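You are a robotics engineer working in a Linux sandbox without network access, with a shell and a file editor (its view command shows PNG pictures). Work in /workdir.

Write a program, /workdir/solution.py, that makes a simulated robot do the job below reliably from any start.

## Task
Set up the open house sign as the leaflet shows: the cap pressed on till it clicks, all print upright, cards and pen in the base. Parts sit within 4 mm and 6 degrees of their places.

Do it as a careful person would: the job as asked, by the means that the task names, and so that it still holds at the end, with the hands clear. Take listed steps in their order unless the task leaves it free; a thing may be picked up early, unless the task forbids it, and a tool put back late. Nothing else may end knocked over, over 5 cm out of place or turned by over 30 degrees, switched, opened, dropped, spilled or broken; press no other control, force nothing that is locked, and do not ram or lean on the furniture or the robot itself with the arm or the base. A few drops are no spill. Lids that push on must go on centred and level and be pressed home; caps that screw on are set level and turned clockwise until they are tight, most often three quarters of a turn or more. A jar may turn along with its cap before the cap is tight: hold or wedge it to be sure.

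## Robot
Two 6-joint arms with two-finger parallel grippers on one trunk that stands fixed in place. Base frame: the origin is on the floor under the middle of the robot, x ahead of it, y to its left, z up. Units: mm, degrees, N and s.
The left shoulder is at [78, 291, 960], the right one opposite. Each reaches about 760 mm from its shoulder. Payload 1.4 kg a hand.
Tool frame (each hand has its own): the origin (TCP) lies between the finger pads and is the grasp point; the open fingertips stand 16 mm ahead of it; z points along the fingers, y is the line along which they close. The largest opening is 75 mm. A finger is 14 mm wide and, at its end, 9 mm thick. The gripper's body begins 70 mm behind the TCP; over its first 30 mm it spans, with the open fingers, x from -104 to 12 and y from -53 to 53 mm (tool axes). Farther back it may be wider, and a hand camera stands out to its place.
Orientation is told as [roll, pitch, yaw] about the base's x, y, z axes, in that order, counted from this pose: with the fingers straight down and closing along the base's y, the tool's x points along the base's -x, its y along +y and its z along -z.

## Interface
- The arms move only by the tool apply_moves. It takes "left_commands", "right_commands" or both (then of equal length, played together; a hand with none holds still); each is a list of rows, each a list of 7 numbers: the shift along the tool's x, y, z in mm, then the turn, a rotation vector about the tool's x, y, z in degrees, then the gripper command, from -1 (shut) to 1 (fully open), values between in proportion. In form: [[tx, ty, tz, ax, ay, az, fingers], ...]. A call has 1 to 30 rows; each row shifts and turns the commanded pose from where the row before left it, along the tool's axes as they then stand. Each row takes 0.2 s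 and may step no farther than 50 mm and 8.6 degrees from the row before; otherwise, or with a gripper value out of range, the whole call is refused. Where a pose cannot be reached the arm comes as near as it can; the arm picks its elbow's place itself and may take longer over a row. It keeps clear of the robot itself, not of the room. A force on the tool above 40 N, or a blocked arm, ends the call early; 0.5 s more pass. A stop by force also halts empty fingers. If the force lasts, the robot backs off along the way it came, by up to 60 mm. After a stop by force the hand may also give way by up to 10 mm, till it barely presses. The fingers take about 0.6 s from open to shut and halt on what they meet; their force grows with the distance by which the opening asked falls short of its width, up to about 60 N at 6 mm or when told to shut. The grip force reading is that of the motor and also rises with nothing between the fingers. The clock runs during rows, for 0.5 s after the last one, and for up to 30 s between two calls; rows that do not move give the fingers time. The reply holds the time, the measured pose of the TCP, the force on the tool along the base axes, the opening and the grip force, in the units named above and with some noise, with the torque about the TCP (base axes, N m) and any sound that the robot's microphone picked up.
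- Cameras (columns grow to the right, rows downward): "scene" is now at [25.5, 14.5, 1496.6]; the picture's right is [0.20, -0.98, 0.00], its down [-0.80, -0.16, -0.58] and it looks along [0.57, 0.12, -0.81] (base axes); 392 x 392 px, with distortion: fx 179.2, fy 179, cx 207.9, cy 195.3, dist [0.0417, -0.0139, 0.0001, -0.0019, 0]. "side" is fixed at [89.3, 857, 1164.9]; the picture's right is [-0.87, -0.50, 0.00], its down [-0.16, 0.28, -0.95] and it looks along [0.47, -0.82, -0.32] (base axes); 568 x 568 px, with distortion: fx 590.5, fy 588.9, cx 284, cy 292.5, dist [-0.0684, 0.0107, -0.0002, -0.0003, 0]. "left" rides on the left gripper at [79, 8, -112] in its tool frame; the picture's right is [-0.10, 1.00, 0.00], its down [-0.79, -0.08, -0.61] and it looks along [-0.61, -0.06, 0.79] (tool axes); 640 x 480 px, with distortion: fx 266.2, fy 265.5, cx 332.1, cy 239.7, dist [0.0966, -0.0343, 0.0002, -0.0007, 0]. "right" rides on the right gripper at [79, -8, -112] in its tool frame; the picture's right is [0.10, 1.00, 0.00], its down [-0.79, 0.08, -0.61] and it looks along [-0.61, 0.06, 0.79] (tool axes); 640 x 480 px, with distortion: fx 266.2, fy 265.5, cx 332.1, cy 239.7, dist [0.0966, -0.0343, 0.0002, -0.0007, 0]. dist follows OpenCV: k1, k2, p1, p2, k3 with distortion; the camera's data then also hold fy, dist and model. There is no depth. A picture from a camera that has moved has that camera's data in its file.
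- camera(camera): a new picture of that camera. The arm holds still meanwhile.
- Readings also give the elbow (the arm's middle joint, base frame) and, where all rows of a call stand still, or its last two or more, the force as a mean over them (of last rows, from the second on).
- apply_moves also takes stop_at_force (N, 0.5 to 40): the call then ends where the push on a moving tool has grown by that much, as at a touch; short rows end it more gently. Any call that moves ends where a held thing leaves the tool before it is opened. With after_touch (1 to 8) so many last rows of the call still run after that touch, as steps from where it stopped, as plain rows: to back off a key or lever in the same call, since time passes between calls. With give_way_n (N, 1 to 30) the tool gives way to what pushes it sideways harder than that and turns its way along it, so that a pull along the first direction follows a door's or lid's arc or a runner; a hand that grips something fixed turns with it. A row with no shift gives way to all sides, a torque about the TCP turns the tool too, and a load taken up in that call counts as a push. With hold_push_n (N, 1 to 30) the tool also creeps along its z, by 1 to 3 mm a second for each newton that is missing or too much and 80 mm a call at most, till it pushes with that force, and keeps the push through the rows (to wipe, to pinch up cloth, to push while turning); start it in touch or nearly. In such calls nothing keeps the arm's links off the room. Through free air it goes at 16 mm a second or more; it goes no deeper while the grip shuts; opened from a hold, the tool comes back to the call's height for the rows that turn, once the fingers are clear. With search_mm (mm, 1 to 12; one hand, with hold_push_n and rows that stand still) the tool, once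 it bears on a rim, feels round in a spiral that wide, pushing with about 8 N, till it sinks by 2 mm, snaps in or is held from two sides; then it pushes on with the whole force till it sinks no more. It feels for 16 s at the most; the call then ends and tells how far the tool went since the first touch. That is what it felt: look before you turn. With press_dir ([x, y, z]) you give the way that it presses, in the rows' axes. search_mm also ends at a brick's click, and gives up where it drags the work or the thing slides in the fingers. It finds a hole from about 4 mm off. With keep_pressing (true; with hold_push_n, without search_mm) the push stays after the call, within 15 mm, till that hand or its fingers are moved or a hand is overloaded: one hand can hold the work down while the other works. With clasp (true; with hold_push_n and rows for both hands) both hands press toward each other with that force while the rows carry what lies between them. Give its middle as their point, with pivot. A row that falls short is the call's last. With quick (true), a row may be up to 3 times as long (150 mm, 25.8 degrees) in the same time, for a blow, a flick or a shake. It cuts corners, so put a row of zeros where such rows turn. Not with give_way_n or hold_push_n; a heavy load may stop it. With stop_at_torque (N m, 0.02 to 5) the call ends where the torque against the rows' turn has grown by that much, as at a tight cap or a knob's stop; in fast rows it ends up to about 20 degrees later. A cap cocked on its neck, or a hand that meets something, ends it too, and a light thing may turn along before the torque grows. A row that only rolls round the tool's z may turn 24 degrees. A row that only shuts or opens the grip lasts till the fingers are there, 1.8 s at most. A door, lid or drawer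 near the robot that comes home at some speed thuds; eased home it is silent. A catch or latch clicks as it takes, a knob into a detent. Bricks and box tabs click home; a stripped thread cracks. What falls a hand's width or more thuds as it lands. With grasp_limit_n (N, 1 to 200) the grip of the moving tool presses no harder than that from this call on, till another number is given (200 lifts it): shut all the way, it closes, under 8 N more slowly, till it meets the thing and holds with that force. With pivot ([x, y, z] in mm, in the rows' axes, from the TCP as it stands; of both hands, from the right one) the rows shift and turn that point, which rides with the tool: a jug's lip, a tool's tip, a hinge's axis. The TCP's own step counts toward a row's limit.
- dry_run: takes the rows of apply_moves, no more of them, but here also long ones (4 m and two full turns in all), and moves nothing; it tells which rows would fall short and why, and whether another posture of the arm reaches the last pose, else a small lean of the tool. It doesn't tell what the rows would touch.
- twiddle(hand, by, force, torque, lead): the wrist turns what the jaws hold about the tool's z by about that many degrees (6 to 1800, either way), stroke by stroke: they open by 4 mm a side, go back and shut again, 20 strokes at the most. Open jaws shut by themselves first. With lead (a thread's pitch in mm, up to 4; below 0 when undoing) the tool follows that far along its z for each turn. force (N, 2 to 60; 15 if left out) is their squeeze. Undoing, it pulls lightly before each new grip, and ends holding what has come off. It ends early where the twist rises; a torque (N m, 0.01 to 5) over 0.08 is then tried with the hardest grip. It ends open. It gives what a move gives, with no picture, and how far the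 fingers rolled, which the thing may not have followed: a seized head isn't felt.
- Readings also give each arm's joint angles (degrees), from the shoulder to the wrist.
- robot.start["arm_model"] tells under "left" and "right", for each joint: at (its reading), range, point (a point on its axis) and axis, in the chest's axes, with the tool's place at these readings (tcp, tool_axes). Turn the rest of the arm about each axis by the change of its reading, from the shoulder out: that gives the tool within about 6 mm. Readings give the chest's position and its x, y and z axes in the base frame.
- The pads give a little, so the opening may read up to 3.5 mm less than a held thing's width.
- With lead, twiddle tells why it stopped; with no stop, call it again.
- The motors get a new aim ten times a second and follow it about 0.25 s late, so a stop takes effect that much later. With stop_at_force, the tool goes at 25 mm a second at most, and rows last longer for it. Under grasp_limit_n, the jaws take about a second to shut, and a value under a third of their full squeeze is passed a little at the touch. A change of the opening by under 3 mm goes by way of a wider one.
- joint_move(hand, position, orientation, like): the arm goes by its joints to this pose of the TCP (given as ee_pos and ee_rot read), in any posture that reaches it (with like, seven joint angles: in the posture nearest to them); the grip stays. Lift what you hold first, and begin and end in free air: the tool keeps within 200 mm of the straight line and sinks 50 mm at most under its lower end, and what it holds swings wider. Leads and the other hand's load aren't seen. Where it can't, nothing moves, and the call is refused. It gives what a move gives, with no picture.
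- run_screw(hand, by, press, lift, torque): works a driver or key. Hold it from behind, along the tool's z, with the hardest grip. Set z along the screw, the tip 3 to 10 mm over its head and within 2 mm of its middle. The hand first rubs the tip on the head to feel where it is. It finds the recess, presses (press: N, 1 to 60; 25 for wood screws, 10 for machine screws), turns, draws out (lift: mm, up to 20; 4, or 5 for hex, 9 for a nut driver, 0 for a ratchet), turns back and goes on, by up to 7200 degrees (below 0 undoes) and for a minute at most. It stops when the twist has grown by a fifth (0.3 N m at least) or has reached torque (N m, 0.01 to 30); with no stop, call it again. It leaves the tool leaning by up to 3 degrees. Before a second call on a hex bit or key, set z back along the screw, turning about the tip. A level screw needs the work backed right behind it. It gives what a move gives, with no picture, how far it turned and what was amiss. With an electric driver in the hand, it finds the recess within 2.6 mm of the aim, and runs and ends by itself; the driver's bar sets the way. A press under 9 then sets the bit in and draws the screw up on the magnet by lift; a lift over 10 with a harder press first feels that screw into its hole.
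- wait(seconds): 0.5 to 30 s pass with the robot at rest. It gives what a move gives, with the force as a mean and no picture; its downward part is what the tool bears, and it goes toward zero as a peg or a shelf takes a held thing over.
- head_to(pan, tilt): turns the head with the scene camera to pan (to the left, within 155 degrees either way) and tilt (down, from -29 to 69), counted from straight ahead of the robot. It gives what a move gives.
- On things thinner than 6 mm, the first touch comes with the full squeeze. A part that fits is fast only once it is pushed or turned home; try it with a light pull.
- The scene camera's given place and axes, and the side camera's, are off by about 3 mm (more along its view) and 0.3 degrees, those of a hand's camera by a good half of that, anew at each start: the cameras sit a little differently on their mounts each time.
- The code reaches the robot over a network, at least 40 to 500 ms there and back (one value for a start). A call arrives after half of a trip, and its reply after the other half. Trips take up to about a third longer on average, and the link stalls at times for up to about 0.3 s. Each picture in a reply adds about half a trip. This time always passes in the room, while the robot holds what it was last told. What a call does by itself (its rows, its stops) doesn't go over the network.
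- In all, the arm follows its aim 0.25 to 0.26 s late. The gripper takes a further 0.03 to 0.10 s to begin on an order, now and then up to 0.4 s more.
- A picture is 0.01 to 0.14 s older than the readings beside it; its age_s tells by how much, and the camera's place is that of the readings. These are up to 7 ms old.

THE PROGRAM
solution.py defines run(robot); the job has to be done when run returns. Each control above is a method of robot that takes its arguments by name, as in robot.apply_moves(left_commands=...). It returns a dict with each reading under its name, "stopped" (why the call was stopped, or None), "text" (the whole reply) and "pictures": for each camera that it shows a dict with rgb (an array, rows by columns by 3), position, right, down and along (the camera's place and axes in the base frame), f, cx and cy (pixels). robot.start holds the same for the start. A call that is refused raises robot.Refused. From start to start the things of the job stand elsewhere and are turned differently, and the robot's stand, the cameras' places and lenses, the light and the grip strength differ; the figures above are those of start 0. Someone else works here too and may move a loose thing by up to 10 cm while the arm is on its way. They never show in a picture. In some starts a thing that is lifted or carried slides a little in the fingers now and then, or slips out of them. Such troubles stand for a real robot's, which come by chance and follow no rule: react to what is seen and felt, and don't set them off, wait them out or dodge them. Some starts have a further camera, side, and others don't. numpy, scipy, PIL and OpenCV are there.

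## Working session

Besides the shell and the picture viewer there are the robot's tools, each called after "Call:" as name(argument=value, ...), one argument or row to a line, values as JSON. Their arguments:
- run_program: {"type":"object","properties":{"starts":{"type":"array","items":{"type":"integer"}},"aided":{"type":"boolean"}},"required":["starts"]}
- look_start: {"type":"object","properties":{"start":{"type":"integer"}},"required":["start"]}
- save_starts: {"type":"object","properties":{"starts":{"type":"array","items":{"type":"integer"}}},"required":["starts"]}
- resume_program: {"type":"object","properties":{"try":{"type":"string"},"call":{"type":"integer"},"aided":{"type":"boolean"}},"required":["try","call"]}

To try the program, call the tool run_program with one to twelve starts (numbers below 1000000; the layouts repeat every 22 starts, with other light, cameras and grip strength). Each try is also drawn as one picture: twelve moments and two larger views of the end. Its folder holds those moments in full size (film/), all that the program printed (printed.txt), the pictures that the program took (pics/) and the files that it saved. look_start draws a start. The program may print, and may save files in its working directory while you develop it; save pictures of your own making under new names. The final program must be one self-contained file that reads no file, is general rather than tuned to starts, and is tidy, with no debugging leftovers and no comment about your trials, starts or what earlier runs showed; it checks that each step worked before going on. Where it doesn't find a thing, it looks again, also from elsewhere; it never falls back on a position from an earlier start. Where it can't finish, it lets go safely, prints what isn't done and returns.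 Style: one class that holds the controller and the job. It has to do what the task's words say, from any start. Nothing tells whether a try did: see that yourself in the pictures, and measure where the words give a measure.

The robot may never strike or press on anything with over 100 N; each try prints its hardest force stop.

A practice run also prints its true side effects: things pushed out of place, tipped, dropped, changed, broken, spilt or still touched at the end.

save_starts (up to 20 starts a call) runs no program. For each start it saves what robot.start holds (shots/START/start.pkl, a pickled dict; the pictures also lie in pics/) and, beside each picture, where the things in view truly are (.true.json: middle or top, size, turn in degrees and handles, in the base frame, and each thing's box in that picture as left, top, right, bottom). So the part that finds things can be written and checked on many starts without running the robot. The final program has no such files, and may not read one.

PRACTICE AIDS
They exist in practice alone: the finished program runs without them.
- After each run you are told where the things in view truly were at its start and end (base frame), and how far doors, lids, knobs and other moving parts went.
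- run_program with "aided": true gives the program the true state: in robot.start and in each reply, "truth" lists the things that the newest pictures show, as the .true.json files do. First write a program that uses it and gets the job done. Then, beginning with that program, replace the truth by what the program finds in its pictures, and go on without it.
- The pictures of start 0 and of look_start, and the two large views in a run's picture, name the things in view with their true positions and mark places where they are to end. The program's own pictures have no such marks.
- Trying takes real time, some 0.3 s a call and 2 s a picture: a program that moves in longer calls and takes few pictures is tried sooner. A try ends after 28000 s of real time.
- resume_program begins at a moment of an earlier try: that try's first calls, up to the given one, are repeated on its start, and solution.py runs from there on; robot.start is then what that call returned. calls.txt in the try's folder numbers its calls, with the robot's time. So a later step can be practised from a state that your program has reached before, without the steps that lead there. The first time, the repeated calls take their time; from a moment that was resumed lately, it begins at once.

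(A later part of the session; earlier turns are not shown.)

```bash
cd /workdir; sed -n 1,330p src/e_class.py
```

```text
class Setback(Exception):
    """A step did not work out."""


class NoWay(Setback):
    """No grasps lead from where a part is to its place."""


class SignSetter:
    def __init__(self, robot):
        self.robot = robot
        self.rng = np.random.default_rng(1)
        self.q, self.aim, self.width = {}, {}, {}
        self.opening = dict.fromkeys(HANDS, OPEN)
        self.trail = {hand: np.array([[0, -.2, -.2, 0, 0, 0]] * 2) for hand in HANDS}
        self.pose, self.held_by, self.just_seen, self.unsure = {}, {}, set(), set(HANDS)
        self.table_colours, self.cameras = {}, {}
        self.sign, self.clicked = ['base'], False
        self.area = self.at_hand = self.grasp = None
        self.blame = {(name, hand): 0 * grasps.cost for name, grasps in GRASPS.items() for hand in HANDS}
        self.mishaps, self.meetings = collections.Counter(), collections.defaultdict(list)
        self.keep_out, self.clutter = np.vstack([SURROUNDINGS, UNSEEN]), []
        self.start_filter()
        self.read(robot.start)
        for hand in HANDS:
            self.register(hand, robot.start['pictures'][hand])

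    # ------------------------------------------------------------ the estimate

    def start_filter(self):
        """The state holds the errors of each arm and camera, and a small twist for each thing."""
        bend = np.radians([[0] * 6, [.03, .05, .05, .3, .15, .15], [.12, 0, 0, .03, .17, .12]])
        bend_spread = np.radians([[2] * 6, [.02, .03, .03, .15, .12, .1], [.05] * 6])
        self.wobble = spread(.4, .1)
        priors = {('scene', 'lens'): (0, spread((3, 3, 5), .35))}
        for hand in HANDS:
            priors.update({(hand, 'joints'): (bend.ravel(), bend_spread.ravel()), (hand, 'stand'): (0, spread(9, .8)),
                           (hand, 'tool'): (0, spread(1, .4)), (hand, 'wobble'): (0, self.wobble),
                           (hand, 'lens'): (0, spread((1.2, 1.2, 2), .2))})
        priors.update({name: (0, np.zeros(6)) for name in SHAPES})
        ends = np.cumsum([len(sigma) for _, sigma in priors.values()])
        self.slot = {key: slice(end - len(priors[key][1]), end) for key, end in zip(priors, ends)}
        self.state = np.concatenate([mean + 0 * sigma for mean, sigma in priors.values()])
        self.covariance = np.diag(np.concatenate([sigma ** 2 for _, sigma in priors.values()]))

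    def error(self, *key):
        return self.state[self.slot[key]]

    def mounts(self, hand):
        """The errors before and after the arm's joints, as poses."""
        return (shift(SHOULDER[hand]) @ motion(self.error(hand, 'stand')) @ shift(-SHOULDER[hand]),
                motion(self.error(hand, 'tool') + self.error(hand, 'wobble')))

    def loads(self, hand, q, lag):
        """What bends the joints beyond their readings: a constant, the torque and the play."""
        tool, points, axes = chain(hand, q)
        weight = gravity_torque(points, axes, tool)
        play = -np.clip(lag / (FRICTION[0] + FRICTION[1] * abs(weight)), -1, 1)
        return np.stack(np.broadcast_arrays(1, weight - STIFFNESS * np.radians(lag), play), -2)

    def bend(self, hand, q, lag):
        return np.degrees((self.loads(hand, q, lag) * self.error(hand, 'joints').reshape(3, 6)).sum(-2))

    def lag(self, hand):
        return self.aim[hand] - self.q[hand]

    def true_chain(self, hand, q=None):
        """Like chain, for where the arm truly is at these readings or at the present ones."""
        q = self.q[hand] if q is None else q
        stand, mount = self.mounts(hand)
        tool, points, axes = chain(hand, q + self.bend(hand, self.q[hand], self.lag(hand)))
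        return stand @ tool @ mount, carry(stand, points), axes @ stand[:3, :3].T

    def tool(self, hand):
        return self.true_chain(hand)[0]

    def joints_for(self, hand, tools, exact=False):
        """Readings that put the tool truly at these poses, and the room left to the joints' limits."""
        stand, mount = self.mounts(hand)
        bent, stretch = solve_joints(hand, inverse(stand) @ tools @ inverse(mount))
        q = bent - self.bend(hand, self.q[hand], self.lag(hand))
        if exact:
            q = bent - self.bend(hand, q, self.lag(hand))
        return q, np.minimum(np.minimum(q - LIMITS[:, 0], LIMITS[:, 1] - q).min(-1), stretch / 2)

    def where(self, name):
        return self.tool(self.held_by[name]) @ self.pose[name] if name in self.held_by else self.pose[name]

    def things(self, *but):
        return {name: self.where(name) for name in self.pose if name not in but}

    def with_borne(self, name):
        """The thing and the parts of the sign that it bears."""
        return [name] + [each for each in self.sign if name in lineage(each)[1:]]

    def load_of(self, hand):
        return next((name for name, holder in self.held_by.items() if holder == hand), None)

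    def sensitivity(self, hand, key, pose):
        """The twist, in the base frame, per state of the thing at pose that rides on this hand, if any."""
        rates = np.zeros((6, len(self.state)))
        rates[:, self.slot[key]] = adjoint(pose)
        if hand in HANDS:
            tool, points, axes = self.true_chain(hand)
            screws = np.vstack([np.cross(points, axes).T, axes.T])
            rates[:, self.slot[hand, 'joints']] = np.hstack([screws * load for load in
                                                             self.loads(hand, self.q[hand], self.lag(hand))])
            rates[:, self.slot[hand, 'stand']] = adjoint(shift(SHOULDER[hand]))
            rates[:, self.slot[hand, 'tool']] = rates[:, self.slot[hand, 'wobble']] = adjoint(tool)
        return rates

    def loosen(self, names, about, sigma):
        """These things may have moved as one, by so much in the axes of the pose about."""
        root = np.zeros((len(self.state), 6))
        for name in names:
            root[self.slot[name]] = adjoint(inverse(self.where(name)) @ about) * sigma
        self.covariance += root @ root.T

    def middle(self, name):
        return shift(carry(self.where(name), SHAPES[name].centre))

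    def put(self, name, pose, sigma, hand=None):
        """Starts afresh on a thing: on the table, or at this pose in a hand."""
        self.pose[name] = pose
        self.held_by.pop(name, None)
        if hand:
            self.held_by[name] = hand
        self.covariance[self.slot[name]] = self.covariance[:, self.slot[name]] = 0
        self.loosen([name], self.tool(hand) @ shift(8 * Z) if hand else self.middle(name), sigma)

    def relabel(self, name, symmetry):
        """Takes another of a symmetric part's frames for its own."""
        slot, change = self.slot[name], adjoint(inverse(symmetry))
        self.pose[name] = self.pose[name] @ symmetry
        self.covariance[slot] = change @ self.covariance[slot]
        self.covariance[:, slot] = self.covariance[:, slot] @ change.T

    def doubt(self, name, other, point):
        """The covariance of the twist, about the point, between two things."""
        own, theirs = [self.sensitivity(self.held_by.get(each), each, self.where(each)) for each in (name, other)]
        rates = adjoint(shift(-point)) @ (own - theirs)
        return rates @ self.covariance @ rates.T

    def vagueness(self, name, covariance):
        """How great this doubt of a part is, beside what its join tolerates."""
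        weights = np.kron(np.eye(2), self.where('base')[:3, :3].T) / JOINS.get(name, JOINS['post']).tolerance[:, None]
        return np.sqrt(np.trace(weights @ covariance @ weights.T))

    def read(self, reply):
        """Takes in the readings; the tool's pose refines the rounded joint angles."""
        self.reply, self.just_seen = reply, set()
        self.clicked |= any(sound in str(reply.get('heard')) for sound in ('snap', 'click'))
        for hand in HANDS:
            q = np.delete(reply[hand + '_joint angles'], 2)
            tool = chain(hand, q)[0]
            told = Rotation.from_euler('xyz', reply[hand + '_ee_rot'], degrees=True).as_matrix() @ FINGERS_DOWN
            miss = np.r_[reply[hand + '_ee_pos'] - tool[:3, 3], Rotation.from_matrix(told @ tool[:3, :3].T).as_rotvec()]
            noise = spread(.06, .03)
            rates = np.radians(jacobian(hand, q, tool[:3, 3])) / noise[:, None]
            q = q + np.linalg.solve(rates.T @ rates + np.eye(6) / .03 ** 2, rates.T @ (miss / noise))
            self.adopt(hand, q, self.aim.get(hand, q), reply[hand + '_gripper_width'])

    def adopt(self, hand, q, aim, width):
        """Takes these for the arm's readings; the farther it has moved, the less is known of its wobble."""
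        kept, slot = np.exp(-np.linalg.norm(q - self.q.get(hand, q)) / 30), self.slot[hand, 'wobble']
        self.state[slot] *= kept
        self.covariance[slot] *= kept
        self.covariance[:, slot] *= kept
        self.covariance[slot, slot] += np.diag(self.wobble ** 2) * (1 - kept ** 2)
        self.q[hand], self.aim[hand], self.width[hand] = q, aim, width

    def readings(self):
        return [(hand, self.q[hand], self.aim[hand], self.width[hand]) for hand in HANDS]

    def replay(self, pictures):
        """Goes through the pictures with the readings as they were for each."""
        now = self.readings()
        for picture in pictures + [None]:
            for reading in picture['readings'] if picture else now:
                self.adopt(*reading)
            if picture:
                yield picture

    # ------------------------------------------------------------ seeing

    def register(self, camera, picture):
        """Notes where the picture's camera sits, and the arms' readings."""
        told = frame(np.array(picture['position']), picture['along'], picture['right'])
        mount = inverse(chain(camera, self.q[camera])[0]) @ told if camera in HANDS else told
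        self.cameras[camera] = dict(picture, camera=camera, mount=mount, readings=self.readings())
        return self.cameras[camera]

    def snap(self, camera):
        return develop(self.register(camera, self.robot.camera(camera=camera)['pictures'][camera]))

    def lens(self, picture):
        camera = picture['camera']
        mount = picture['mount'] @ motion(self.error(camera, 'lens'))
        return self.tool(camera) @ mount if camera in HANDS else mount

    def blinds(self, *but, **tools):
        """All the solids that can hide something, with the tools where they are or are said to be."""
        hands = [placed(hand_solids(self.width[hand]), tools.get(hand, self.tool(hand))) for hand in HANDS]
        return np.vstack(hands + [placed(SHAPES[name].solids, pose) for name, pose in self.things(*but).items()])

    def seen_rates(self, picture, name):
        """The twist of a thing, in its own frame and as the picture's camera sees it, per state."""
        camera, pose = picture['camera'], self.where(name)
        return adjoint(inverse(pose)) @ (self.sensitivity(self.held_by.get(name), name, pose)
                                         - self.sensitivity(camera, (camera, 'lens'), self.lens(picture)))

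    def correct(self, rates, information, evidence):
        cross = self.covariance @ rates.T
        gain = cross @ np.linalg.inv(np.eye(6) + information @ rates @ cross)
        self.state += gain @ evidence
        self.covariance -= gain @ information @ cross.T
        self.covariance = (self.covariance + self.covariance.T) / 2
        for each in self.pose:
            self.pose[each] = self.pose[each] @ motion(self.state[self.slot[each]])
            self.state[self.slot[each]] = 0

    def track(self, picture, name, closely=False):
        """Fits one thing and corrects the estimate by it. Returns the fit's quality, 0 if it is out of view.

        It is sought within the estimate's doubt, then a little beyond and, if closely, as if it had slid or been pushed.
        """
        lens, pose, rates = self.lens(picture), self.where(name), self.seen_rates(picture, name)
        blinds, before, trials = self.blinds(name), self.covariance.copy(), []
        for level, slack in enumerate((spread(.01, .01), spread(2, 1.2), spread(0, 0))[:2 + closely]):
            self.loosen([name], self.middle(name), slack)
            if level == 2:
                self.may_have_moved(name, 2.5)
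            fit = align(picture, lens, SHAPES[name], pose, rates @ self.covariance @ rates.T, blinds, self.rng)
            if fit is None:
                break
            trials.append((fit.quality - .07 * level * max(70 / fit.count, 1), fit, self.covariance.copy()))
            if trials[-1][0] > (CLEAR_FIT if closely else GOOD_FIT):
                break
        merit, fit, covariance = max(trials, key=lambda trial: trial[0], default=(0, None, None))
        self.covariance = covariance if merit > GOOD_FIT else before
        if merit > GOOD_FIT:
            self.correct(rates, fit.information, fit.evidence)
        return merit

    def look(self, camera, *last):
        """Takes a picture and tracks the parts in it, those named last and closely. Returns it, with each fit's quality."""
        picture = self.snap(camera)
        names = [name for name in GRASPS if name in self.pose and name not in last] + list(last)
        picture['quality'] = {name: self.track(picture, name, name in set(last) - self.just_seen) for name in names}
        self.just_seen |= {name for name in last if picture['quality'][name] > CLEAR_FIT}
        if 0 < picture['quality'].get('base', 0) < GOOD_FIT and self.area is not None and 'base' not in self.held_by:
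            self.follow_base([picture, self.snap('scene')])
        return picture

    def follow_base(self, pictures):
        """Seeks the base in these pictures; if it has been moved, the step under way is given up."""
        self.prepare(pictures, *self.sign)
        match = self.search('base', pictures, [UPRIGHT])[0]
        mm, degrees = apart(match.pose, self.pose['base'])
        if match.score > FOUND / 2 and match.quality > GOOD_FIT + .08 and 12 < mm < 150 and abs(degrees - 90) > 70:
            self.accept('base', match, pictures)
            raise Setback('the base has been moved')

    def sees(self, camera, *names):
        """Looks, and tells whether the last thing named is where it is thought to be."""
        return self.look(camera, *names)['quality'][names[-1]] > GOOD_FIT

    def prepare(self, pictures, *but):
        """Notes for each picture its camera's pose, its colours and what the known things hide in it."""
        for picture in self.replay(pictures):
            lens = picture['lens'] = self.lens(picture)
            rows, columns = picture['rgb'].shape[:2]
            grid = np.stack(np.meshgrid(np.arange(2, columns, 4), np.arange(2, rows, 4)), -1)
            lines = sight_lines(picture, lens, grid)
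            floor = lens[:3, 3] + lines * ((TABLE - 8 - lens[2, 3]) / np.minimum(lines[:, 2:], -.05))
            picture['solids'] = self.blinds(*but)
            for key, solids in (('hands', self.blinds(*self.pose)), ('known', picture['solids'])):
                known = hidden(lens[:3, 3], floor, solids)
                picture[key] = cv2.resize(np.uint8(known).reshape(grid.shape[:2]), (columns, rows)) > 0
            if 'maps' not in picture:
                bare = (abs(floor[:, 0] - 440) < 150) & (abs(floor[:, 1] - 130) < 330) & ~known
                bare &= picture['rgb'][2::4, 2::4].max(2).ravel() < 250
                colours = self.table_colours.setdefault(picture['camera'], [])
                colours += list(picture['colour'][2::4, 2::4].reshape(-1, 3)[bare][::5])
                picture['maps'] = colour_maps(picture, np.median(colours or picture['colour'].reshape(-1, 3), 0))

    @staticmethod
    def stand_under(name, pose, rest):
        """The stand that a part in this rest sits in, if any, with its pose."""
        return {STANDS[name][0]: pose @ STANDS[name][1]} if name in STANDS and rest is AS_LAID_OUT[name] else {}

    def search(self, name, pictures, rests, fallen=False):
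        """The best match in the prepared pictures for a thing that lies in one of the rests, and its best rival.

        What has fallen may also lie propped on something; such a match has no rest.
        """
        model = SHAPES[name]
        candidates = [c for rest in rests for c in likely_poses(
            pictures, model, rest, FACING.get(name, 180) if rest is AS_LAID_OUT[name] else 180, self.rng)]
        candidates = sorted(candidates, key=lambda c: -c.score)[:6]
        candidates += [propped_pose(pictures, model, c.pose, self.rng) for c in candidates[:4 * fallen]]
        for c in candidates:
            fits, stand = [], self.stand_under(name, c.pose, c.rest)
            sigma, likelihood = (spread(4, 4), .85) if c.rest is None else (spread((4, 4, 2), (1, 1, 3)), 1)
            for picture in sorted(pictures, key=lambda p: -colour_score([p], model, c.pose[None])[0])[:4]:
                root = adjoint(inverse(c.pose) @ shift(carry(c.pose, model.centre))) * sigma
                solids = np.vstack([picture['solids']] + [placed(SHAPES[key].solids, at) for key, at in stand.items()])
                fit = align(picture, picture['lens'], model, c.pose, root @ root.T, solids, self.rng)
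                fits += [fit] if fit else []
            counts = np.array([min(fit.count, 80) for fit in fits])
            merits = counts * np.array([fit.quality for fit in fits]) ** 2
            c.quality = max([fit.quality for fit in fits if fit.count > 40], default=0)
            if fits:
                c.pose = fits[merits.argmax()].pose
                c.score = max(c.score, colour_score(pictures, model, c.pose[None])[0])
            c.score *= likelihood * merits.sum() / (counts.sum() + 12)
            if c.rest is None and any(np.less(apart(level(name, c.pose, shift(TABLE * Z) @ rest), c.pose, model.centre), 4).all()
                                      for rest in rests):
                c.score = 0
        self.note_find(name, candidates)
        candidates.sort(key=lambda c: -c.score)
        limits = np.linalg.norm(np.ptp(model.corners, axis=0)) / 2, 90 if name in ('post', 'pen') else 180
        elsewhere = [c for c in candidates if np.greater(apart(c.pose, candidates[0].pose, model.centre), limits).any()]
        return candidates[0], (elsewhere + [Record(score=0, pose=candidates[0].pose)])[0]

    def calibrate(self, camera, pictures):
        """Ties the camera to the base, at the pose that the pictures agree on. Returns whether it did."""
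        fresh = [picture for picture in pictures if 'base' not in picture]
        self.prepare(fresh, 'base')
        for picture in fresh:
```

```bash
cd /workdir; sed -n 331,630p src/e_class.py
```

```text
            picture['base'] = self.search('base', [picture], [UPRIGHT])[0]
        pictures = sorted(pictures, key=lambda picture: -picture['base'].score)
        poses = np.reshape([picture['base'].pose for picture in pictures], (-1, 4, 4))
        mm, degrees = apart(poses[:, None], poses)
        scores = np.array([picture['base'].score for picture in pictures])
        agreeing = max((mm < 70) & (degrees < 15), key=scores.dot, default=[])
        own = [picture for picture in itertools.compress(pictures, agreeing) if picture['camera'] == camera]
        self.note_track(camera, [p['base'].score for p in own])
        if not own or scores @ agreeing < FOUND:
            return False
        if 'base' not in self.pose:
            self.put('base', level('base', own[0]['base'].pose, shift(TABLE * Z)), spread((40, 40, .2), (.05, .05, 5)))
        for picture in self.replay(own[:1]):
            seen = inverse(self.pose['base']) @ self.lens(picture) @ inverse(picture['lens']) @ picture['base'].pose
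            information = np.diag(spread(4, 2) ** -2)
            self.correct(self.seen_rates(picture, 'base'), information, information @ twist_of(seen))
        merits = [self.track(picture, 'base') for picture in self.replay(own)]
        self.note_track('b', merits)
        return max(merits) > GOOD_FIT

    def accept(self, name, match, pictures):
        """Starts to track a thing that was found, with its stand and with what it bears."""
        pose = match.pose if match.rest is None else level(name, match.pose, shift(TABLE * Z) @ match.rest)
        if name == 'base' and pose[:3, 0] @ self.pose.get(name, pose)[:3, 0] < 0:
            pose = pose @ turn(Z, 180)
        stand = self.stand_under(name, pose, match.rest)
        borne = {each: pose @ inverse(self.pose[name]) @ self.pose[each] for each in self.with_borne(name)[1:]}
        steady = match.rest is AS_LAID_OUT[name] and not stand and name != 'leaflet'
        self.put(name, pose, spread(*(.3, .2) if steady else (3, 3) if match.rest is None else (1, 1.5)))
        for each, at in (stand | borne).items():
            self.put(each, at, spread(1, .5))
        self.loosen([name, *stand, *borne], self.middle(name), spread((4, 4, 0), (0, 0, 2)))
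        self.note_track(name, [self.track(picture, name) for picture in self.replay(pictures)])
        if name in DARK_MARKS and not stand:
            self.prepare(pictures, name)
            if not print_upright(pictures, SHAPES[name], self.pose[name], DARK_MARKS[name]):
                self.relabel(name, shift(2 * SHAPES[name].centre) @ turn(Y, 180))

    def note_track(self, name, qualities):
        pass

    def note_find(self, name, candidates):
        pass

    # ------------------------------------------------------------ moving

    def take_over(self):
        """Makes unsure commanded poses known by commanding the present ones, wherever the robot accepts that."""
        for hand in sorted(self.unsure):
            q = self.q[hand] + self.weight_aim(hand, self.q[hand])
            tool = chain(hand, q)[0]
            rot = Rotation.from_matrix(tool[:3, :3] @ FINGERS_DOWN).as_euler('xyz', degrees=True)
            with contextlib.suppress(self.robot.Refused):
                reply = self.robot.joint_move(hand=hand, position=tool[:3, 3].tolist(), orientation=rot.tolist(),
                                              like=np.insert(q, 2, 0).tolist())
                self.aim[hand] = q
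                self.unsure.remove(hand)
                self.read(reply)

    def send(self, hand, aims):
        """Commands these joint angles, one row each or more where a step is too long."""
        steps = [self.aim[hand]]
        for aim in np.clip(aims, LIMITS[:, 0] + .3, LIMITS[:, 1] - .3):
            mm, degrees = apart(chain(hand, steps[-1])[0], chain(hand, aim)[0])
            steps += list(np.linspace(steps[-1], aim, int(max(mm / 40, degrees / 7)) + 2)[1:])
        tools = chain(hand, np.array(steps))[0]
        rows = [(twist_of(step) / spread(1, 1)).tolist() + [2 * self.opening[hand] / OPEN - 1]
                for step in inverse(tools[:-1]) @ tools[1:]]
        for first in range(0, len(rows), 30):
            reply = self.robot.apply_moves(**{hand + '_commands': rows[first:first + 30]})
            self.aim[hand] = steps[min(first + 30, len(rows))]
            self.read(reply)
            if reply['stopped'] or 'short' in reply['text']:
                self.aim[hand] = self.q[hand]
                self.unsure |= set(HANDS) if reply['stopped'] else {hand}
                self.take_over()
                raise Setback(reply['stopped'] or 'the arm fell short')

    def weight_aim(self, hand, q):
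        """The degrees of aim that bear the weight of what the hand holds."""
        name = self.load_of(hand)
        if name is None:
            return 0 * q
        tool, points, axes = chain(hand, q)
        lever = carry(tool @ self.pose[name], SHAPES[name].centre)[..., None, :] - points
        return np.degrees((np.cross(lever, Z) * axes).sum(-1) * WEIGHT[name] / 1000 / STIFFNESS)

    def force_aim(self, hand, point, force):
        """The degrees of aim that make the hand push with this force at a point."""
        return np.degrees(force @ jacobian(hand, self.q[hand], point)[:3] / 1000 / STIFFNESS)

    def band(self, hand, q):
        """How far the joints lag behind their aim as they slide backwards, and forwards."""
        tool, points, axes = chain(hand, q)
        width = FRICTION[0] + FRICTION[1] * abs(gravity_torque(points, axes, tool))
        return self.trail[hand] + self.weight_aim(hand, q) + (-width, width)

    def drive(self, hand, path, learn=True, extra=0):
        """Leads the joints along the path, aiming ahead by their friction."""
        start = anchor = self.q[hand]
        low, high = self.band(hand, start)
        side, aims = np.clip((self.lag(hand) - low) / (high - low), 0, 1), []
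        for q in path:
            moving = abs(q - anchor) > .1
            side, anchor = np.where(moving, q > anchor, side), np.where(moving, q, anchor)
            low, high = self.band(hand, q)
            aims.append(q + low + side * (high - low) + extra)
        self.send(hand, aims + aims[-1:] * 2)
        if learn:
            surprise = np.clip(path[-1] - self.q[hand], -.8, .8) * (np.ptp(np.vstack([start, path]), axis=0) > 1)
            self.trail[hand] += surprise * (.04 + .08 * np.array([1 - side, side]))

    def glide(self, hand, goal):
        """Goes straight in joint space, starting and ending gently."""
        self.take_over()
        start = self.q[hand]
        mm, degrees = apart(chain(hand, start)[0], chain(hand, goal)[0])
        pace = {None: 1., 'base': .45}.get(self.load_of(hand), .7)
        rows = int(max(mm / 28, degrees / 5, abs(goal - start).max() / 5) / pace) + 2
        share = np.interp(np.arange(1, rows + 1) / rows, (0, .2, .8, 1), (0, .12, .88, 1))
        self.drive(hand, start + (goal - start) * share[:, None])

    def line(self, hand, goal, step=8.):
        """Joint angles along the straight way of the tool to the goal."""
        start = self.tool(hand)
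        way = twist_of(inverse(start) @ goal)
        rows = int(max(np.linalg.norm(way[:3]) / step, np.degrees(np.linalg.norm(way[3:])) / 2.5)) + 1
        path, room = self.joints_for(hand, np.array([start @ motion(way * (i + 1) / rows) for i in range(rows)]), True)
        if room.min() < -.5:
            raise Setback('the way is out of reach')
        return path

    def slide(self, hand, goal, step=8., **options):
        self.drive(hand, self.line(hand, goal, step), **options)

    def miss(self, hand, goal, point, tolerance):
        """The twist about a point of the tool's frame that leads to the goal, and the weights to judge it by.

        The tolerance is a pose for its axes and the twist that counts as one along each of them.
        """
        tool, (about, sigma) = self.tool(hand), tolerance
        weights = np.kron(np.eye(2), about[:3, :3].T) / sigma[:, None]
        return weights @ np.r_[carry(goal, point) - carry(tool, point), twist_of(goal @ inverse(tool))[3:]], weights

    def nudge(self, hand, goal, point, tolerance, away, extra=0):
        """One stroke towards the goal, by only those joints that promise the least error in spite of their jerks.

        A joint whose step is too short to free it first draws back, in the direction away.
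        The joints aim farther by extra. Returns by how much they fell short.
        """
        q, (miss, weights) = self.q[hand], self.miss(hand, goal, point, tolerance)
        rates = np.radians(jacobian(hand, q + self.bend(hand, q, self.lag(hand)), carry(self.tool(hand), point)))
        subsets = np.array(list(itertools.product((0, 1), repeat=6)))[1:]
        partial = weights @ rates * subsets[:, None, :]
        steps = np.linalg.solve(np.swapaxes(partial, 1, 2) @ partial + .01 * np.eye(6), (miss @ partial)[..., None])[..., 0]
        best = (((miss - np.einsum('sij,sj->si', partial, steps)) ** 2).sum(1) + ((partial * JERK) ** 2).sum((1, 2))).argmin()
        step, band = steps[best], self.band(hand, q)
        stuck = np.maximum(np.where(step > 0, self.lag(hand) - band[1], band[0] - self.lag(hand)), 0)
        short = (subsets[best] > 0) & (abs(step) < .4 + stuck)
        back = q + short * (step + .8 * np.where(away @ rates[:3] < 0, -1, 1))
        self.drive(hand, [back] * 2 * int(short.any()) + list(np.linspace(back, q + step, 4)[1:]),
                   learn=False, extra=extra * subsets[best])
        return (q + step - self.q[hand]) * subsets[best]

    def settle(self, hand, goal, point, tolerance, away):
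        """Nudges the tool till it is within the tolerance, which widens as the strokes go by."""
        self.take_over()
        extra = np.zeros(6)
        for leeway in np.linspace(.9, 1.9, 12):
            if np.linalg.norm(self.miss(hand, goal, point, tolerance)[0]) < leeway:
                return
            short = self.nudge(hand, goal, point, tolerance, away, extra)
            extra = np.clip(extra + .6 * (short - short.clip(-JERK, JERK) / 2), -URGE, URGE)
        if np.linalg.norm(self.miss(hand, goal, point, tolerance)[0]) > 4.5:
            self.unsure.add(hand)
            self.take_over()
            raise Setback('the hand does not get there')

    def grip(self, hand, opening):
        self.opening[hand] = opening
        with contextlib.suppress(Setback):
            self.send(hand, [self.aim[hand]] * 3)

    # ------------------------------------------------------------ keeping clear

    def gap(self, centres, radii, things):
        """The least distance of each set of balls from the table, the room and these things; clutter may be brushed."""
        nearest = np.minimum(centres[..., 2] - TABLE, box_distance(centres, self.keep_out))
        for name, pose in things.items():
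            nearest = np.minimum(nearest, box_distance(carry(inverse(pose), centres), SHAPES[name].boxes))
        return np.minimum(nearest - radii, np.maximum(box_distance(centres, self.clutter) - radii, 3)).min(-1)

    def body(self, hand, q):
        """Centres and radii of the balls of hand, arm and load, and the wider radii that the other arm keeps clear of."""
        tool, points, axes = self.true_chain(hand, q)
        load = self.load_of(hand)
        groups = [placed_balls(tool, max(self.opening[hand], self.width[hand])), arm_balls(hand, points, axes)]
        if load:
            groups.append((carry(tool @ self.pose[load], SHAPES[load].points), np.zeros(len(SHAPES[load].points))))
        centres, radii = zip(*groups)
        return np.concatenate(centres, -2), np.concatenate(radii), np.concatenate(radii) * 1.55

    def between_arms(self, hand, q, others=None):
        """The least distance of this arm, at joint angles q, from the other, where it is or at each of others."""
        (own, _, own_radii), nearest = self.body(hand, q), np.inf
        for other_q in [self.q[OTHER[hand]]] if others is None else others:
            theirs, _, their_radii = self.body(OTHER[hand], other_q)
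            squares = (own ** 2).sum(-1)[..., None] + (theirs ** 2).sum(-1) - 2 * own @ theirs.T
            nearest = np.minimum(nearest, (np.sqrt(squares.clip(0)) - own_radii[:, None] - their_radii).min((-1, -2)))
        return nearest

    def clearance(self, hand, q, others=None):
        """The least distance of the arm and its load, at joint angles q, from everything else."""
        centres, radii, _ = self.body(hand, q)
        return np.minimum(self.gap(centres, radii, self.things(self.load_of(hand))), self.between_arms(hand, q, others))

    def inland(self, hand, q):
        """How far the hand's load, at joint angles q, is from the border of the usable table."""
        load = self.load_of(hand)
        centre = carry(self.true_chain(hand, q)[0] @ self.pose[load], SHAPES[load].centre)[..., :2]
        return np.minimum(centre - self.area[0], self.area[1] - centre).min(-1)

    def route(self, hand, goal, over_table=False):
        """Joint angles to pass on a free way to the goal, or None. If asked, the load stays low over the table."""
        start = self.q[hand]
        ends = self.clearance(hand, np.array([start, goal]))
        if ends[1] < -3:
            return None

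        def free(a, b):
            q = np.linspace(a, b, int(abs(b - a) @ SWEEP / 2) + 3)
            if over_table and self.inland(hand, q).min() < min(*self.inland(hand, np.array([start, goal])), 50) - 15:
                return False
            near = [min(end, 25) - 2 + (.5 + max(-end, 0) / 4) * abs(q - at) @ SWEEP
                    for end, at in zip(ends, (start, goal))]
            return (self.clearance(hand, q) > np.minimum(np.minimum(*near), 22)).all()

        if free(start, goal):
            return [goal]
        tools = self.true_chain(hand, np.array([start, goal]))[0]
        for lift in (25, 50, 80) * over_table:
            raised, room = self.joints_for(hand, shift(lift * Z) @ tools, True)
            if room.min() > 3 and free(start, raised[0]) and free(*raised) and free(raised[1], goal):
                return [*raised, goal]
        ways = [[start]], [[goal]]
        for side, scatter in zip(itertools.cycle((0, 1)), (18, 18, 8, 8, 35, 35) * 2):
            stems = self.rng.integers(0, len(ways[side]), 300)
            tips, far = np.array([way[-1] for way in ways[side]])[stems], ways[1 - side][0][0]
            vias = tips + (far - tips) * self.rng.uniform(-.2, 1, (300, 1)) ** 3
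            vias += self.rng.normal(size=(300, 6)) * scatter * (.7, 1, 1, 1.5, 1, .5)
            vias = np.clip(vias, LIMITS[:, 0] + (4, 4, 30, 4, 4, 4), LIMITS[:, 1] - 4)
            length = np.linalg.norm(vias - tips, axis=1) + np.linalg.norm(vias - far, axis=1)
            length += np.linalg.norm(tips - ways[side][0][0], axis=1) + 1000 * (self.clearance(hand, vias) < 25)
            if over_table:
                length += 1000 * (self.inland(hand, vias) < 35)
                length += (chain(hand, vias)[0][:, 2, 3] - tools[:, 2, 3].max()).clip(0) / 3
            for i in np.argsort(length)[:25]:
                if length[i] < 1000 and free(tips[i], vias[i]):
                    ways[side].append(ways[side][stems[i]] + [vias[i]])
                    for other in sorted(ways[1 - side], key=lambda way: len(way) + abs(way[-1] - vias[i]) @ SWEEP / 40)[:3]:
                        if free(vias[i], other[-1]):
                            return (ways[side][-1] + other[::-1])[::1 - 2 * side][1:]
        return None

    def travel(self, hand, goal):
        """Goes to these joint angles by a free way, with a look at the sign before it comes near.

        The other hand makes room if it has to.
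        """
        loaded = hand in self.held_by.values()
        way = self.route(hand, goal, loaded)
        if (way is None or self.between_arms(hand, goal) < 70) and self.park(OTHER[hand]):
            way = self.route(hand, goal, loaded)
        way = way or self.route(hand, goal)
        if way is None:
            raise Setback('no free way')
        end = chain(hand, goal)[0]
        wary = self.sign[1:] and np.linalg.norm((end - self.pose['base'])[:2, 3]) < 250
        for q in way:
            leg = np.linspace(self.q[hand], q, 30)
            close = apart(chain(hand, leg)[0], end)[0] < 110
            if wary and close[-1]:
                wary = False
                if close.argmax() > 7:
                    self.glide(hand, leg[close.argmax()])
                if not self.look(hand)['quality']['base']:
                    self.look('scene')
            self.glide(hand, q)

    def park(self, hand):
        """Takes the hand aside, if it is empty. Returns whether it moved."""
        way = None if self.load_of(hand) or abs(self.q[hand] - PARKED).max() < 5 else self.route(hand, PARKED)
        for q in way or []:
            self.glide(hand, q)
        return way is not None
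```

```bash
cd /workdir; cat src/f_plan.py
```

```text
    # ------------------------------------------------------------ planning

    def effort(self, hand, tools, openings, things):
        """What each series of tool poses costs; infinitely much if one is out of reach or touches something."""
        q, room = self.joints_for(hand, tools)
        room, cost = room.min(-1), np.full(tools.shape[:-3], np.inf)
        reached = np.flatnonzero(room > 3)
        for some in np.array_split(reached, len(reached) // 500 + 1) if len(reached) else []:
            some = np.unravel_index(some, cost.shape)
            centres, radii = placed_balls(tools[some], np.broadcast_to(openings, cost.shape)[some][:, None])
            fingers, body = [self.gap(centres[..., balls, :], radii[balls], things).min(-1)
                             for balls in (slice(-len(HAND_BALLS)), slice(-len(HAND_BALLS), None))]
            body = np.minimum(body, self.gap(*arm_balls(hand, *chain(hand, q[some])[1:]), things).min(-1) - 5).clip(1)
            swing = np.sin(np.radians(q[some][..., 4])).min(-1)
            cost[some] = np.where((fingers > 1) & (body > 2),
                                  10 / (room[some] - 2) + 4 / fingers.clip(1) + 25 / body + .5 / swing, np.inf)
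        return cost

    def handling(self, name, hand, poses, grips, way_out, things, among=True):
        """The cost of each grasp for a part at each pose that leaves or arrives along way_out."""
        grasps = GRASPS[name]
        among = np.broadcast_to(among, len(grips))
        tools = poses[:, None] @ grips[among]
        series = np.stack([tools, tools @ shift(-40 * Z), shift(way_out) @ tools], -3)
        cost = np.full((len(poses), len(grips)), np.inf)
        cost[:, among] = self.effort(hand, series, grasps.opening[among], things)
        return cost

    def grips(self, name):
        """The part's grasps as poses of the tool; the one in use is given as it truly is."""
        grips = GRASPS[name].grip.copy()
        if name in self.held_by:
            grips[self.grasp] = inverse(self.pose[name])
        return grips

    def picking(self, name, things):
        """For each hand, the cost of picking the part up with each grasp."""
        grasps, others = GRASPS[name], {key: pose for key, pose in things.items() if key != name}
        pose = shift(Z * max(TABLE - carry(things[name], SHAPES[name].corners)[:, 2].min(), 0)) @ things[name]
        return {hand: self.handling(name, hand, pose[None], grasps.reach, 45 * Z, others)[0] + grasps.cost + self.blame[name, hand]
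                for hand in HANDS}

    def starting(self, name):
        """For each hand, the cost of beginning with each grasp; a held part allows only the one in use."""
        if name not in self.held_by:
            return self.picking(name, self.things())
        in_use = np.arange(len(GRASPS[name].grip)) == self.grasp
        return {hand: np.where(in_use & (hand == self.held_by[name]), 0, np.inf) for hand in HANDS}

    def placing(self, name, places):
        """For each hand, the cost of setting the part down at each of the places with each grasp."""
        return {hand: self.handling(name, hand, places, self.grips(name), 45 * Z, self.things(name))
                + 40 / self.room_round(name, places).clip(5)[:, None] for hand in HANDS}

    def joining(self, name, things):
        """For each hand, the cost of putting the part in its place, by symmetric turn and grasp."""
        join, others = JOINS[name], {key: pose for key, pose in things.items() if key != name}
        way_out = things[join.on][:3, :3] @ join.out * (join.depth + 20)
        poses = things[join.on] @ join.let_go @ join.turns
        grips = self.grips(name)
        jams = join.jam * np.linalg.norm(np.cross(carry(grips, 8 * Z) - join.mouth, join.out), axis=1)
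        return {hand: self.handling(name, hand, poses, grips, way_out, others) + jams + self.blame[name, hand] for hand in HANDS}

    def mark_area(self):
        """The part of the table that is known to be usable: where the job's own things lie."""
        corners = np.vstack([carry(pose, SHAPES[name].corners) for name, pose in self.things('leaflet').items()])[:, :2]
        self.area = corners.min(0), corners.max(0)

    def room_round(self, name, poses):
        """How far a part at each of these poses is from the other things; a wider berth is given to those that stand."""
        room = np.full(len(poses), np.inf)
        for other, pose in self.things(name).items():
            points = carry(inverse(pose) @ poses[room > 0], SHAPES[name].points)
            berth = 0 if other in ('post', 'arm', 'cap', 'cards') and other not in self.sign else 12
            room[room > 0] = np.minimum(room[room > 0], box_distance(points, SHAPES[other].boxes).min(1, initial=np.inf) - berth)
        return room

    def free_places(self, name, rests, count, room=20):
        """Random poses on the table, among the job's parts, with this much room round them."""
        spots = self.rng.uniform(*self.area, (50 * count, 2))
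        poses = shift(np.c_[spots, np.full(len(spots), TABLE)]) @ turn(Z, self.rng.uniform(0, 360, len(spots)))
        poses = poses @ np.array(rests)[self.rng.integers(0, len(rests), len(spots))]
        corners = carry(poses, SHAPES[name].corners)[..., :2]
        poses = poses[((corners > self.area[0] - 20 + room) & (corners < self.area[1] + 20 - room)).all((1, 2))]
        return poses[self.room_round(name, poses) > room][:count]

    def meeting_places(self, name):
        """Random poses in free air at which a part might change hands, and those planned before; the panel stays upright."""
        poses = shift(self.rng.uniform((330, -170, 890), (560, 170, 1080), (500, 3)))
        poses[:, :3, :3] = Rotation.random(len(poses), random_state=self.rng).as_matrix()
        if name == 'panel':
            poses[:, :3, :3] = turn(Z, self.rng.uniform(0, 360, len(poses)))[:, :3, :3]
        poses = np.array([*poses @ shift(-SHAPES[name].centre), *self.meetings[name]])
        return poses[self.gap(carry(poses, SHAPES[name].points), 0, self.things(name)) > 40]

    def both_hold(self, name):
        """For each two grasps of a part, what it costs for both hands to hold it so at once."""
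        grasps = GRASPS[name]
        centres, radii = placed_balls(self.grips(name), grasps.opening)
        gaps = np.array([(np.linalg.norm(own[:, None] - centres[:, None], axis=-1) - radii[:, None] - radii).min((1, 2))
                         for own in centres])
        return np.where(gaps > 5, 220 / gaps.clip(5) ** 2, np.inf)

    def first_move(self, name, starts, ends):
        """The cheapest way from a start to an end, each a cost by hand and grasp.

        Returns the hand and grasp to start with and how that hand passes the part on: None if it goes
        straight to the end, else the pose of the part and the other hand's grasp, or None for the table.
        """
        grasps, grips, things = GRASPS[name], self.grips(name), self.things(name)
        worth, moves = {hand: ends[hand].copy() for hand in HANDS}, {hand: [None] * len(grasps.grip) for hand in HANDS}
        for passes in range(8 * np.isfinite(list(starts.values())).any()):     # first with one change of grasp, then with more
            hand = min(HANDS, key=lambda h: (starts[h] + worth[h]).min())
            grasp = (starts[hand] + worth[hand]).argmin()
            if starts[hand][grasp] + worth[hand][grasp] < (2 * BLAME if passes < 4 else np.inf):
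                h, move = hand, moves[hand][grasp]
                while move and move[1] is not None:
                    self.meetings[name].append(move[0])
                    h, move = OTHER[h], moves[OTHER[h]][move[1]]
                return hand, grasp, moves[hand][grasp]
            air, both = self.meeting_places(name), self.both_hold(name)
            table = self.free_places(name, RESTS[name][:1], 150 * (name in SET_DOWN))
            taking = {h: self.handling(name, h, air, grips, 0 * Z, things, np.isfinite(worth[h])) + worth[h] for h in HANDS}
            lifting = np.hstack([self.handling(name, h, table, grips, 45 * Z, things, np.isfinite(worth[h])) + worth[h]
                                 for h in HANDS]).min(1)
            for h in HANDS:
                wanted = np.isfinite(starts[h]) | (passes >= 4) & np.isinf(worth[h])
                giving = self.handling(name, h, air, grips, 0 * Z, things, wanted)
                laying = self.handling(name, h, table, grips, 45 * Z, things, wanted) + lifting[:, None]
                for g in np.flatnonzero(wanted):
                    total = giving[:, g, None] + taking[OTHER[h]] + both[g] + grasps.cost
                    at, other = np.unravel_index(total.argmin(), total.shape)
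                    if total[at, other] < worth[h][g]:
                        worth[h][g], moves[h][g] = total[at, other], (air[at], other)
                    if laying[:, g].min(initial=np.inf) < worth[h][g]:
                        worth[h][g], moves[h][g] = laying[:, g].min(), (table[laying[:, g].argmin()], None)
        raise NoWay('no way to bring it to its place')

    def best_drag(self, name, ends):
        """The hand, its press and the poses through which to drag a flat part to where it can be picked up, or else nearer."""
        model, things, presses = SHAPES[name], self.things(name), PRESSES[name]
        start = level(name, self.pose[name], shift(TABLE * Z) @ RESTS[name][name in STANDS])
        middle = carry(start, model.centre)
        moves = self.rng.normal(size=(1500, 1, 3)) * (70, 70, 45) * np.linspace(0, 1, 9)[:, None]
        ways = shift(middle + moves * (1, 1, 0)) @ turn(Z, moves[..., 2]) @ shift(-middle) @ start
        touching = sum((box_distance(carry(inverse(pose) @ ways, model.points), SHAPES[other].boxes) < 8).sum(-1)
                       for other, pose in things.items())
        corners = carry(ways[:, -1], model.corners)[..., :2]
        cost = (touching.mean(1) + touching[:, -1] + 3 * np.diff(touching).clip(0).sum(1) + np.linalg.norm(moves[:, -1], axis=1) / 15
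                + np.maximum(self.area[0] - corners, corners - self.area[1]).max((1, 2)).clip(0))
        ways, cost = ways[np.argsort(cost)[:500]], np.sort(cost)[:500]
        picking = [self.handling(name, hand, ways[:, -1], GRASPS[name].grip, 45 * Z, things) + GRASPS[name].cost
                   + ends[hand].clip(max=15) for hand in HANDS]
        cost += np.hstack(picking).min(1).clip(max=np.linalg.norm(carry(ways[:, -1], model.centre)[:, :2], axis=1) / 4)
        raised = abs((self.pose[name] - start) @ presses.grip @ shift(FINGERTIP * Z))[:, 2, 3]
        tools = ways[:, None, ::2] @ presses.grip[:, None]
        cost = np.array([self.effort(hand, tools, presses.opening, things) for hand in HANDS]) + cost[:, None] + raised / 2
        if np.isinf(cost.min()):
            raise Setback('there is no way to drag it')
        hand, way, press = np.unravel_index(cost.argmin(), cost.shape)
        return HANDS[hand], press, ways[way]

    def outlook(self, base, bound=np.inf):
        """What the whole job would cost with the base at this pose."""
        things, total = dict(self.things(), base=base), 0
        for name, join in JOINS.items():
            picks, joins = self.picking(name, things), self.joining(name, things)
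            direct = min((picks[hand] + joins[hand].min(0)).min() for hand in HANDS)
            passed_on = min(np.min(list(picks.values())), 20) + np.min(np.array(list(joins.values()))[..., GRASPS[name].cost < 3]) + 8
            self.note_outlook(name, direct, passed_on)
            total += min(direct, passed_on)
            if total > bound:
                return np.inf
            things[name] = things[join.on] @ join.seat
        return total

    def better_places(self):
        """The places by which to take the base, one grasp each, if the job gains more than that costs."""
        standing = not self.held_by and self.pose['base'][2, 2] > np.cos(np.radians(2.5))
        best, bound = [], self.outlook(self.pose['base']) if standing else np.inf
        if bound < EASY_JOB:
            return best
        places = self.free_places('base', [UPRIGHT], 700, 6)
        cost = np.hstack(list(self.placing('base', places).values())) + 1
        price = (np.hstack(list(self.starting('base').values())) + cost).min(1) + 4
        ways = [[place] for place in places]
        for _ in range(2 * bool(ways)):
            taken_at = price[:, None] + cost
            offers, vias = taken_at.min(0) + cost, taken_at.argmin(0)
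            ways = [ways[vias[offer.argmin()]] + way[-1:] if offer.min() < old else way
                    for offer, old, way in zip(offers, price, ways)]
            price = np.minimum(price, offers.min(1))
        facing_first = sorted(np.flatnonzero(np.isfinite(price)), key=lambda i: places[i, 1, 0] > -.1)
        for i in facing_first[:150]:
            total = price[i] + self.outlook(places[i], bound - price[i])
            if total < bound:
                best, bound = ways[i], total
        return best

    def note_outlook(self, *a):
        pass
```

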